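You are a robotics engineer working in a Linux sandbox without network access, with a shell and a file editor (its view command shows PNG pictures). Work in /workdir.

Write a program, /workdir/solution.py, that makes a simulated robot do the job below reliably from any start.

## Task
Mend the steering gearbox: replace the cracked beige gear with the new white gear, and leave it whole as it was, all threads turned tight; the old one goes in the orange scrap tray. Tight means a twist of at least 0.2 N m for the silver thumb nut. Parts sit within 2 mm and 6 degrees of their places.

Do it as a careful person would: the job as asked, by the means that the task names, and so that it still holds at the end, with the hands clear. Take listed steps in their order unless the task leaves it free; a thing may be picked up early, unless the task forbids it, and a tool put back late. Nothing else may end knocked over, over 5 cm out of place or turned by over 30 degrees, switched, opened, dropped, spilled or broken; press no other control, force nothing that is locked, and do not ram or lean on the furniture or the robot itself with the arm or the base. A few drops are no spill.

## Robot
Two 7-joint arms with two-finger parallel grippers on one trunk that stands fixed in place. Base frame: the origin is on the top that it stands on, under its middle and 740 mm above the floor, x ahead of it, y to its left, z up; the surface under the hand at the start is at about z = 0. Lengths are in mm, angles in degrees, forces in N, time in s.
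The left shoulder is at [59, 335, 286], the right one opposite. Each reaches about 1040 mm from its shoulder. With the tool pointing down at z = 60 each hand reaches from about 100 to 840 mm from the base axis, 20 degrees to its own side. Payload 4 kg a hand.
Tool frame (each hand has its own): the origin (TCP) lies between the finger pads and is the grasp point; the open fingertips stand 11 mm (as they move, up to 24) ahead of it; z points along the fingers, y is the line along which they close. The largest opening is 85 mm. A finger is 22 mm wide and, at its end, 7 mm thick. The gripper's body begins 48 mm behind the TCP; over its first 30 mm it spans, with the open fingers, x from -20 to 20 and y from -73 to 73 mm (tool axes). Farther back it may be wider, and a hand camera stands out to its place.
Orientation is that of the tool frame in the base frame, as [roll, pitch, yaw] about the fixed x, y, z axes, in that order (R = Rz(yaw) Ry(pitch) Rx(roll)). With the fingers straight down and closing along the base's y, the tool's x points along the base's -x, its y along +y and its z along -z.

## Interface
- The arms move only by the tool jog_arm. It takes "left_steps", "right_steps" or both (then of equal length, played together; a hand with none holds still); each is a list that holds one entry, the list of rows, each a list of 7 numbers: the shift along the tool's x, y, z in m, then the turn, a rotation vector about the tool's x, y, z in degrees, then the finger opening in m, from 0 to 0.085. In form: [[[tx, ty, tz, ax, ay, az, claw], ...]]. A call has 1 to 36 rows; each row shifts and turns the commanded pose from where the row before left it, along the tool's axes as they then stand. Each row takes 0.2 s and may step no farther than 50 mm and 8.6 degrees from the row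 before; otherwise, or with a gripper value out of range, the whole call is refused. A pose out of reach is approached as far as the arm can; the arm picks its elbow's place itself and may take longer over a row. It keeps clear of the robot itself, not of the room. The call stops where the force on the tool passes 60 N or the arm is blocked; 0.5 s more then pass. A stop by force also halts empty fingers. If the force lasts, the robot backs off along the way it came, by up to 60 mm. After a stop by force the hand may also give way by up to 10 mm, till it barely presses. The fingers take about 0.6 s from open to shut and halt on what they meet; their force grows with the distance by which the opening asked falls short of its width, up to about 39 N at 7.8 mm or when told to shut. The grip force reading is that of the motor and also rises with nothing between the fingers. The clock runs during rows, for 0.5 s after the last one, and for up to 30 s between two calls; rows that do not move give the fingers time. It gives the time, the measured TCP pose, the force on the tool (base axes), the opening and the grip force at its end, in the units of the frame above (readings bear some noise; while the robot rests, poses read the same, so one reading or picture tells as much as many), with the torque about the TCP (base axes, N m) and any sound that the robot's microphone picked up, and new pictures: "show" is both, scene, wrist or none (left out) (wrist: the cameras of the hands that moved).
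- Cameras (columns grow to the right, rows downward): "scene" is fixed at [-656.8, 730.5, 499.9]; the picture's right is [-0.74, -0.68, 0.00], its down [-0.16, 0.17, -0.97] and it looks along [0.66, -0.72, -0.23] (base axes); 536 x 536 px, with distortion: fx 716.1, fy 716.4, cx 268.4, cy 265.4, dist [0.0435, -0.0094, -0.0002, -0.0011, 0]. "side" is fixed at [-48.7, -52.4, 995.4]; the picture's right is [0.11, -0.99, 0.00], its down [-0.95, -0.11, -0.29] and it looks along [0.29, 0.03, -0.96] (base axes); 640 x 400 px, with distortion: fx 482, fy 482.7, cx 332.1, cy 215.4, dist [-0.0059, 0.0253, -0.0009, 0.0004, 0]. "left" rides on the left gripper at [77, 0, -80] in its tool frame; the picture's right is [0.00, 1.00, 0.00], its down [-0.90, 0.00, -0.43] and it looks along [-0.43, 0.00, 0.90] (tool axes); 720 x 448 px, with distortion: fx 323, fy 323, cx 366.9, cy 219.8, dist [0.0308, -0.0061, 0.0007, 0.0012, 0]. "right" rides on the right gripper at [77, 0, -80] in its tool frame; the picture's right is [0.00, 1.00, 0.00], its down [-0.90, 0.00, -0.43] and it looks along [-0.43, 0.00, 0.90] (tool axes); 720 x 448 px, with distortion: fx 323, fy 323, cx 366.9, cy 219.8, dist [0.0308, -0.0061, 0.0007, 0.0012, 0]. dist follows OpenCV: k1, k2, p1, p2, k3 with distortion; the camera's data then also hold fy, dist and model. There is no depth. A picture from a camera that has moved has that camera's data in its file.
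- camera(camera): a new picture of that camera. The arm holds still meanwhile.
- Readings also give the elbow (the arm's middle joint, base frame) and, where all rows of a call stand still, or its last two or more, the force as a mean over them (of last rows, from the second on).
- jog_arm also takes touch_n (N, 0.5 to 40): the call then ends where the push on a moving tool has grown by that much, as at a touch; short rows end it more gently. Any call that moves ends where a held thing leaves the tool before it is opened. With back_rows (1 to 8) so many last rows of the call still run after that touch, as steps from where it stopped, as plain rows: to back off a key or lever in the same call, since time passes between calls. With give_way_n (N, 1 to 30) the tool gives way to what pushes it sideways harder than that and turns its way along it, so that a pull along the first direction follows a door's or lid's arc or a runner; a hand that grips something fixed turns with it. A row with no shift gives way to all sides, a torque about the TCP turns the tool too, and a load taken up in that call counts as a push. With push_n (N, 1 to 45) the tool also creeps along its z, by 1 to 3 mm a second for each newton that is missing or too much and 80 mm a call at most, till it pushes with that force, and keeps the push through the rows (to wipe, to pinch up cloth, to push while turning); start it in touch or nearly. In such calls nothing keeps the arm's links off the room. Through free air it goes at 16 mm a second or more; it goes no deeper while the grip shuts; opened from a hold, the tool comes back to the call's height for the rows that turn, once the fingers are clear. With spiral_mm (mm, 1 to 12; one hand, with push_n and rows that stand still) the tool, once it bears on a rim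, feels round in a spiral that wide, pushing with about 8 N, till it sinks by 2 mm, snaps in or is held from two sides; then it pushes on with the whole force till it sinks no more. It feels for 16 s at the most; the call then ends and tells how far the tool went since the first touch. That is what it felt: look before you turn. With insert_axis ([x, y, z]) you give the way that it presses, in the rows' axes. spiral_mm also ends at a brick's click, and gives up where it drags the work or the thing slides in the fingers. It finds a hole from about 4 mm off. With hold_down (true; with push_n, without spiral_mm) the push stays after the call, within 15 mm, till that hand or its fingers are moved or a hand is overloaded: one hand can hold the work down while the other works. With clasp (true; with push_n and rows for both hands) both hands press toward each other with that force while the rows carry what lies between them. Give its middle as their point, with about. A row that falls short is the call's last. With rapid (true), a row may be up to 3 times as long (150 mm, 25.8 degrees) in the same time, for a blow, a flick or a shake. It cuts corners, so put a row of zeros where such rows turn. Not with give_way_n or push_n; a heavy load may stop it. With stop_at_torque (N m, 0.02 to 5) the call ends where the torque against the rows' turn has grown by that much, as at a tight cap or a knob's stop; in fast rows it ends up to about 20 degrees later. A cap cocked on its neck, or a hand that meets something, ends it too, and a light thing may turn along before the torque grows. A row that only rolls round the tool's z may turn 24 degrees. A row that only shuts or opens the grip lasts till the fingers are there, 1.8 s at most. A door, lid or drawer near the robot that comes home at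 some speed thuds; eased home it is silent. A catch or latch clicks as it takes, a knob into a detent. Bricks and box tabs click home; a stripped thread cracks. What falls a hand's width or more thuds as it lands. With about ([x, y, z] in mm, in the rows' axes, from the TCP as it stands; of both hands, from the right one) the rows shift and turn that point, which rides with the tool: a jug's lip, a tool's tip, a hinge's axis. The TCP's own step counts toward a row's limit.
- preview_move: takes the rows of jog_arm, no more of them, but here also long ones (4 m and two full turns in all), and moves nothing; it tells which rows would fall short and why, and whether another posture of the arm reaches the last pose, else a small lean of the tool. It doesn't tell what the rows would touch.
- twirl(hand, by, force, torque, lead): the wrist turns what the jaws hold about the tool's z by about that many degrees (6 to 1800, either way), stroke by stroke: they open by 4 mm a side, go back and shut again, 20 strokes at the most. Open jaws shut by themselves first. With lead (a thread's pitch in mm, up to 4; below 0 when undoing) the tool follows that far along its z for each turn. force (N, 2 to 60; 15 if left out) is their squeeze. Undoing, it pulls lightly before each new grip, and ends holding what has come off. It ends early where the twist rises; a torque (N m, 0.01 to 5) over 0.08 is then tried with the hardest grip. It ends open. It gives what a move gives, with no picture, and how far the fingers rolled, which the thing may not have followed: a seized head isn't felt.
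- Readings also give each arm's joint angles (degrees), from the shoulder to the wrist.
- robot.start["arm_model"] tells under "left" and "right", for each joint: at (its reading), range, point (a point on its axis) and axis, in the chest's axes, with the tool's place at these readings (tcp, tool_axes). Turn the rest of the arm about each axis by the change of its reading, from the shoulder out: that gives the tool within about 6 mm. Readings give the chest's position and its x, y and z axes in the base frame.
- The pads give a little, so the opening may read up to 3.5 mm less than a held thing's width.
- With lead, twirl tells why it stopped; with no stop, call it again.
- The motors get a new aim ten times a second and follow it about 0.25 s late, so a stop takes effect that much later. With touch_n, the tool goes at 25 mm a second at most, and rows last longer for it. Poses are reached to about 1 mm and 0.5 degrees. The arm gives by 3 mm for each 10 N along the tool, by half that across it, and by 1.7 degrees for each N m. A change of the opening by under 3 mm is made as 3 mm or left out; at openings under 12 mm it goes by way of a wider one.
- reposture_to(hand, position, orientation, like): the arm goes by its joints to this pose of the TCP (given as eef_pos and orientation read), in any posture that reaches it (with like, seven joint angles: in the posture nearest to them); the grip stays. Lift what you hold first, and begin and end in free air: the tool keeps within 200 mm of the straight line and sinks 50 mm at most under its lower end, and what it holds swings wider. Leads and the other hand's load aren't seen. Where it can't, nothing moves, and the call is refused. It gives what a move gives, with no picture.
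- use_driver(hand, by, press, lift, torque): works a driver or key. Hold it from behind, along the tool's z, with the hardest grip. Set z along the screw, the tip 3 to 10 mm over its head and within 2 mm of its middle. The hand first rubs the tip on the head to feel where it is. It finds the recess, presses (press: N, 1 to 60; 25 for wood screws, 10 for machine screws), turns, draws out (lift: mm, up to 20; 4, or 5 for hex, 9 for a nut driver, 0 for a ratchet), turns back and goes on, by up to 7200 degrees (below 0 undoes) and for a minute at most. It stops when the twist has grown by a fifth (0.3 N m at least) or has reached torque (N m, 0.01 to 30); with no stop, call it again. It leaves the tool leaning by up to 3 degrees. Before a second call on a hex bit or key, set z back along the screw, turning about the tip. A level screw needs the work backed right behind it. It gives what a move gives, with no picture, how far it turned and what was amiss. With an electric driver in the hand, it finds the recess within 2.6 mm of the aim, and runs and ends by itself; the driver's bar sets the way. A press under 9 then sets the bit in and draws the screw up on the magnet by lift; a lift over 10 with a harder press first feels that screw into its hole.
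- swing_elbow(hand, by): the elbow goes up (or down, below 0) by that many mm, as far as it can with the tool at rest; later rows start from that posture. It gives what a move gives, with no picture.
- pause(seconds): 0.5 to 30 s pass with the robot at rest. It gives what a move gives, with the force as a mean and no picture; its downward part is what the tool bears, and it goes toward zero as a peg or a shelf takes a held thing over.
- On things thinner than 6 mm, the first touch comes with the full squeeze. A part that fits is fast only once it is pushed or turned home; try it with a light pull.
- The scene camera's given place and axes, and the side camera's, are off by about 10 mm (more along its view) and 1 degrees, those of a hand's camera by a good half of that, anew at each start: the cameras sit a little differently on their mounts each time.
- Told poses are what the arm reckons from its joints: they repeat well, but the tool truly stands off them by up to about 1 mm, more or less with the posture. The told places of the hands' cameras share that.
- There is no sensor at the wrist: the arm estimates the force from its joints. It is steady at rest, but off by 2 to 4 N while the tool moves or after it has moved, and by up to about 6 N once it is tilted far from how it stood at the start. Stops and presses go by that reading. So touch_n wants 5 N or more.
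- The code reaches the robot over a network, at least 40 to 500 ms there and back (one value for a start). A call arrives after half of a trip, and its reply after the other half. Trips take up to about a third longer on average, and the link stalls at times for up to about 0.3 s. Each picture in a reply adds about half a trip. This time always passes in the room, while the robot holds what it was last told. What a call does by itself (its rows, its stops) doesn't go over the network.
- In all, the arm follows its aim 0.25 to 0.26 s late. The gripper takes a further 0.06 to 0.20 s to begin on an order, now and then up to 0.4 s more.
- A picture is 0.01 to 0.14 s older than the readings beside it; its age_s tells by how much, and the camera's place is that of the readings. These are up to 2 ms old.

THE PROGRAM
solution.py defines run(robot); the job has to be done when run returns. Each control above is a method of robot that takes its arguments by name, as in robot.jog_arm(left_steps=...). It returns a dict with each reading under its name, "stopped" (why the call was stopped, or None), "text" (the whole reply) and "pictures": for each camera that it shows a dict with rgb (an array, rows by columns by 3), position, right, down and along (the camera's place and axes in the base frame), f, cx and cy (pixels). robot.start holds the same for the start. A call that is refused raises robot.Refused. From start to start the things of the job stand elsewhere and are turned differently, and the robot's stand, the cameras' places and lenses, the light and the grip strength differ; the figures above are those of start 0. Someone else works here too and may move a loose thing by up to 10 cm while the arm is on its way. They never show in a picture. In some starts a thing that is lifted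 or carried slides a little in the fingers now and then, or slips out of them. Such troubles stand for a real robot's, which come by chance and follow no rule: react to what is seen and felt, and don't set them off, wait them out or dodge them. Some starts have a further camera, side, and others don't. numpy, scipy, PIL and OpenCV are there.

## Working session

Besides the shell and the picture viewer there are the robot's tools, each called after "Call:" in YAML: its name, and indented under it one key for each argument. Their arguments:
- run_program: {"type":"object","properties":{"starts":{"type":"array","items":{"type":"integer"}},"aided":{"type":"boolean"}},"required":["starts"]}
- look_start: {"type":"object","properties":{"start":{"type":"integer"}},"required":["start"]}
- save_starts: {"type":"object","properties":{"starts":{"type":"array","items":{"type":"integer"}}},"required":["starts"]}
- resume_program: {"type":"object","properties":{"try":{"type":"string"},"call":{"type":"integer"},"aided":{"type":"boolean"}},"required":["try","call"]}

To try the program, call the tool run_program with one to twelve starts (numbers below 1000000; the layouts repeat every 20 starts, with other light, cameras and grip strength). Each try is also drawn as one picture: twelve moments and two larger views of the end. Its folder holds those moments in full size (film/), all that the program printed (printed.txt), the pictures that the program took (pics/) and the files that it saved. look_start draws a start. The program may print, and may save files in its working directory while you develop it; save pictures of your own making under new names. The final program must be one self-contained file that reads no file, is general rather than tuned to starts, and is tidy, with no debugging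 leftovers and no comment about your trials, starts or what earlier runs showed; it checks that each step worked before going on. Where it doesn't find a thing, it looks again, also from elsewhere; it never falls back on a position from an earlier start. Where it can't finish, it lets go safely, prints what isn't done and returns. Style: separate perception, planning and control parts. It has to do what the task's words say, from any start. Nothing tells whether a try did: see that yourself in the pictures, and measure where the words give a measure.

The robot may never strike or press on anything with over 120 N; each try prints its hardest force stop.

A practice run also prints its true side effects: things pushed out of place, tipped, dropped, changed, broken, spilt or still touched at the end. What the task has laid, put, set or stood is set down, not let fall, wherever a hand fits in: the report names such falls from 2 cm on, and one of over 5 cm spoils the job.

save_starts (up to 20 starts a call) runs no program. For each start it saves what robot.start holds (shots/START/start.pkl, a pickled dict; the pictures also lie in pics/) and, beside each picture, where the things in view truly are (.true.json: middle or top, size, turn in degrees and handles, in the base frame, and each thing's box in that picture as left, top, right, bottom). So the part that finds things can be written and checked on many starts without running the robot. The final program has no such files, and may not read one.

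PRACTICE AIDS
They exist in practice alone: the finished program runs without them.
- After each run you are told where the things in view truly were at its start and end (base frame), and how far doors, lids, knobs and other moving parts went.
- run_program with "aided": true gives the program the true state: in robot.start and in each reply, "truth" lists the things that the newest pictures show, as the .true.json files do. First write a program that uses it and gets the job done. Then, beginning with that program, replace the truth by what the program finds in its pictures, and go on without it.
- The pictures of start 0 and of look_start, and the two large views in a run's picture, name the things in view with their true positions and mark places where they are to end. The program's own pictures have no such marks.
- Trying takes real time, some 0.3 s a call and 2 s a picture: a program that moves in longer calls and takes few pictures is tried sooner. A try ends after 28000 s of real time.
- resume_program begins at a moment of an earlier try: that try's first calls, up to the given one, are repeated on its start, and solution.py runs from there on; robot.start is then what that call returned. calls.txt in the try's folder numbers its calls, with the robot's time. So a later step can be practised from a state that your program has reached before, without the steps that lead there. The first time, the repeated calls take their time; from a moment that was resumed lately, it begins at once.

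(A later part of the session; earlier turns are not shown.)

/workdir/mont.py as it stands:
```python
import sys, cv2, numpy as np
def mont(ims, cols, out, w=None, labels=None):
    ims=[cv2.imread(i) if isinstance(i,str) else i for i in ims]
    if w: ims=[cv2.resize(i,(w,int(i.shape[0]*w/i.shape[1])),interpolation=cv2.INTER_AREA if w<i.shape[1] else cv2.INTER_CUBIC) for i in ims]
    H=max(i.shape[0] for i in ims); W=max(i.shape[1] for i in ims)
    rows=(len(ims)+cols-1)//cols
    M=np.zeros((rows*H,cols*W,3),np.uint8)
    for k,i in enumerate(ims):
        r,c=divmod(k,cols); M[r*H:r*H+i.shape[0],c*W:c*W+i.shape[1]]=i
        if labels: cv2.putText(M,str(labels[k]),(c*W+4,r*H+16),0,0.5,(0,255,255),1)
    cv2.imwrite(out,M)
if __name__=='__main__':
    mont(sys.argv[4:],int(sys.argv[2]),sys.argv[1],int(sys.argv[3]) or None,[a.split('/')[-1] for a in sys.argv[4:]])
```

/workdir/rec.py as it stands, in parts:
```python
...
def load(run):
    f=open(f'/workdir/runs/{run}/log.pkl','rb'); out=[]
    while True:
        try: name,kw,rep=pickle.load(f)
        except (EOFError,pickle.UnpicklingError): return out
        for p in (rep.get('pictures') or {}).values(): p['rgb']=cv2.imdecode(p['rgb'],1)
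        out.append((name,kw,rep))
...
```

View /workdir/v/a.png

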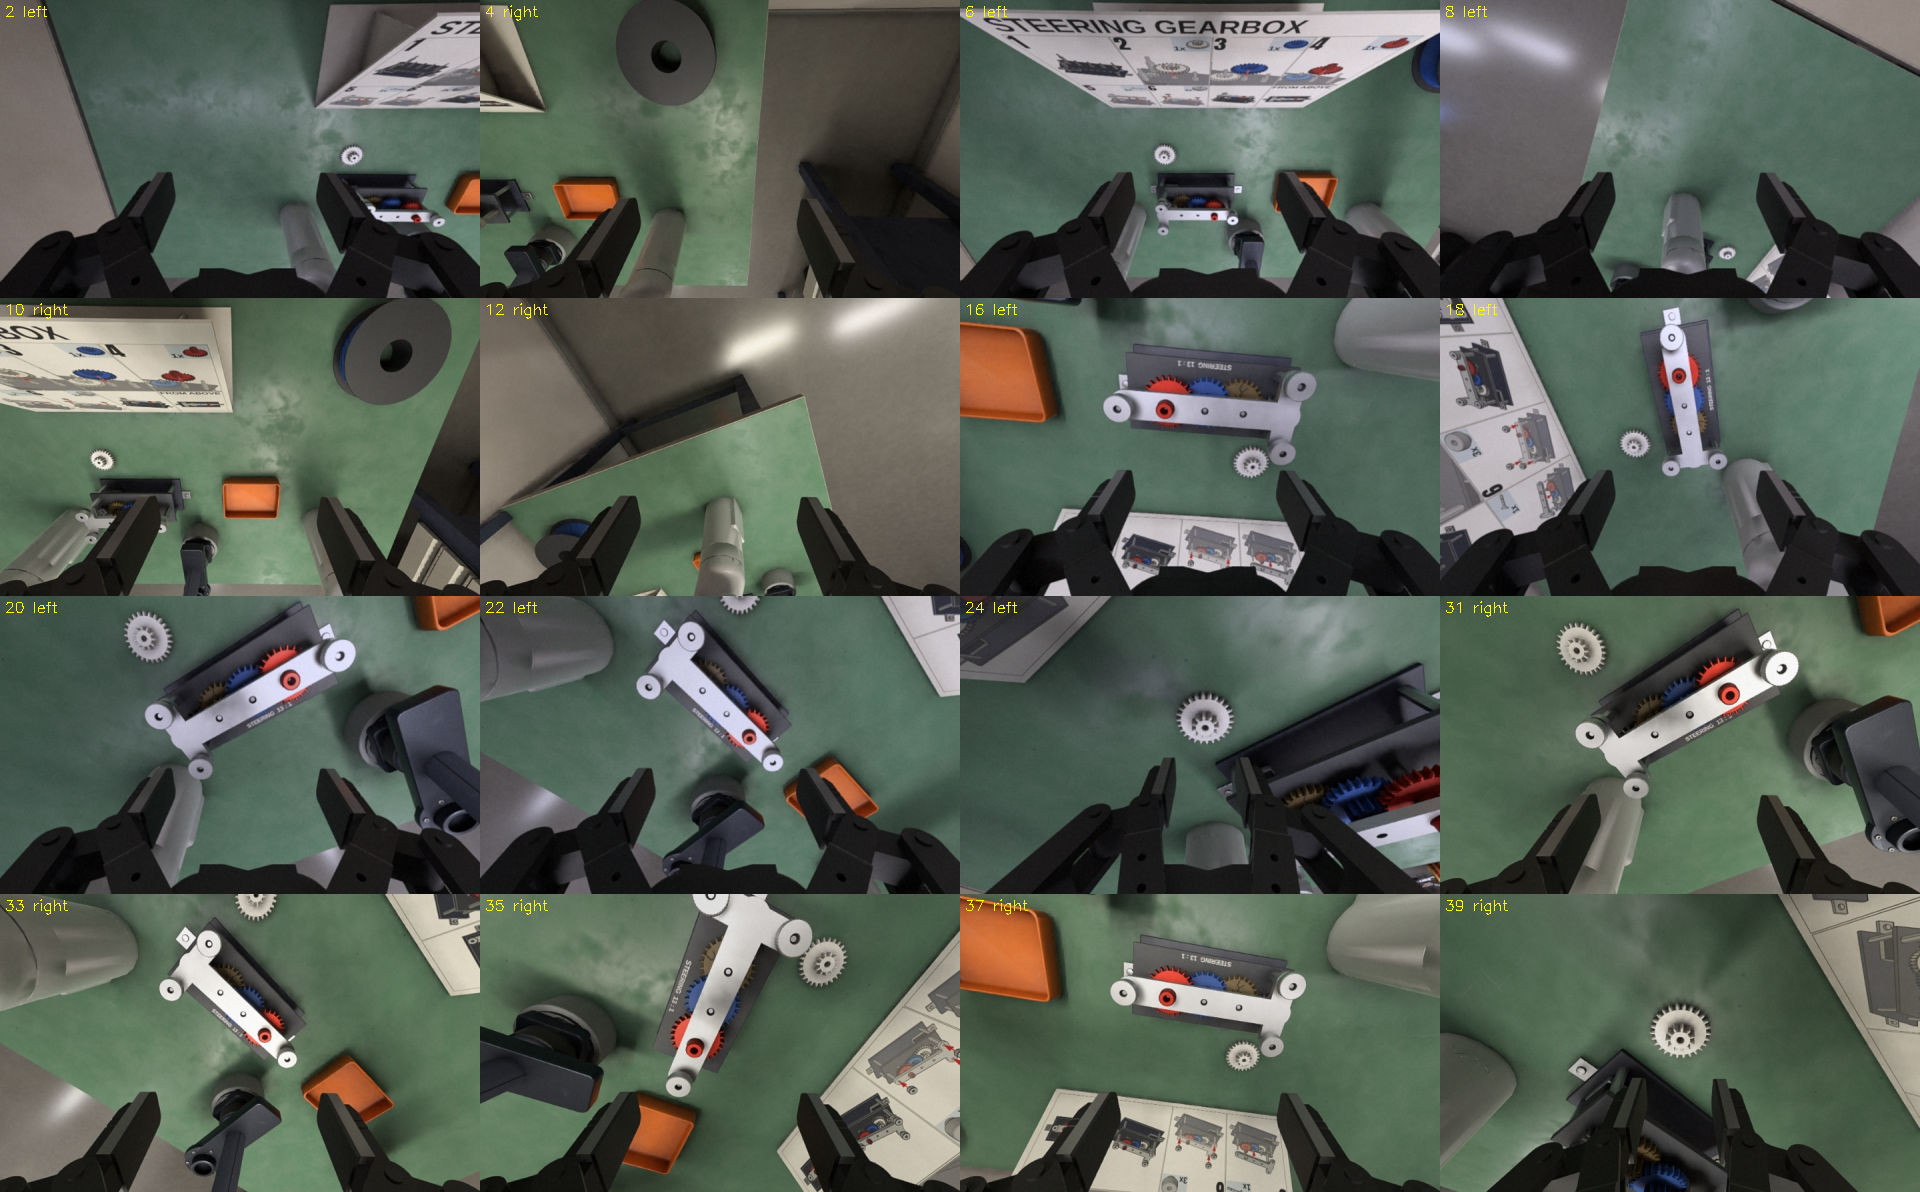

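```bash
cd /workdir; for r in 002 004 005 006; do ls runs/${r}_start0; ls runs/${r}_start0/pics | wc -l; done; python3 - <<'E'
import pickle
for r in ['002','004','005','006']:
    try:
        P=pickle.load(open(f'/workdir/runs/{r}_start0/pics.pkl','rb'))
    except Exception as e: print(r,e); continue
    print(r,type(P),len(P))
    for p in (P if isinstance(P,list) else P.items()):
        print('  ',[ (type(x).__name__ if not isinstance(x,(str,int)) else x) for x in p] if not isinstance(p,dict) else {k:(v if isinstance(v,str) else type(v).__name__) for k,v in p.items()})
        break
E
```

```text
calls.txt
film
film.png
pics
pics.pkl
printed.txt
solution.py
26
calls.txt
film
film.png
pics
pics.pkl
printed.txt
solution.py
40
calls.txt
film
film.png
pics
pics.pkl
printed.txt
solution.py
60
calls.txt
film
film.png
pics
pics.pkl
printed.txt
solution.py
30
002 <class 'list'> 9
   {'tag': 'a', 'cam': 'left', 'pic': 'dict', 'state': 'dict', 'truth': 'list'}
004 <class 'list'> 16
   {'tag': 'nut', 'cam': 'left', 'pic': 'dict', 'state': 'dict', 'truth': 'list'}
005 <class 'list'> 29
   {'tag': 'red', 'cam': 'left', 'pic': 'dict', 'state': 'dict', 'truth': 'list'}
006 <class 'list'> 15
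   {'tag': 'nut', 'cam': 'left', 'pic': 'dict', 'state': 'dict', 'truth': 'list'}
```

```bash
cd /workdir; python3 - <<'E'
import pickle,sys
from mont import mont
P=pickle.load(open('runs/005_start0/pics.pkl','rb'))
for r in ['002','004','005','006']:
    Q=pickle.load(open(f'runs/{r}_start0/pics.pkl','rb')); print(r,[(i,p['tag']) for i,p in enumerate(Q)])
Q=P[:24]
mont([p['pic']['rgb'][...,::-1].copy() for p in Q],5,'v/a.png',400,[f"{i} {p['tag']}" for i,p in enumerate(Q)])
E
```

```text
002 [(0, 'a'), (1, ''), (2, ''), (3, ''), (4, ''), (5, ''), (6, ''), (7, ''), (8, '')]
004 [(0, 'nut'), (1, 'nut'), (2, 'nut'), (3, 'nut'), (4, 'nut'), (5, 'nut'), (6, ''), (7, ''), (8, ''), (9, ''), (10, 'bridge gear'), (11, 'bridge'), (12, ''), (13, ''), (14, ''), (15, '')]
005 [(0, 'red'), (1, 'red blue'), (2, 'red blue'), (3, 'parked'), (4, 'blue'), (5, 'blue held'), (6, 'blue beige'), (7, 'parked'), (8, 'beige'), (9, 'beige held'), (10, 'beige pinion'), (11, 'empty'), (12, 'beige pinion'), (13, 'beige pinion'), (14, 'beige pinion'), (15, 'beige pinion'), (16, 'beige'), (17, 'beige pinion'), (18, 'held'), (19, 'blue beige'), (20, 'held'), (21, 'red blue'), (22, 'held'), (23, 'bridge red'), (24, 'held'), (25, 'nut'), (26, 'nut'), (27, 'nut'), (28, 'nut')]
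006 [(0, 'nut'), (1, 'nut'), (2, 'nut'), (3, 'nut'), (4, 'nut'), (5, 'nut'), (6, 'nut'), (7, 'nut'), (8, 'nut'), (9, 'nut'), (10, 'nut'), (11, 'nut'), (12, 'nut'), (13, 'nut'), (14, 'nut')]
```

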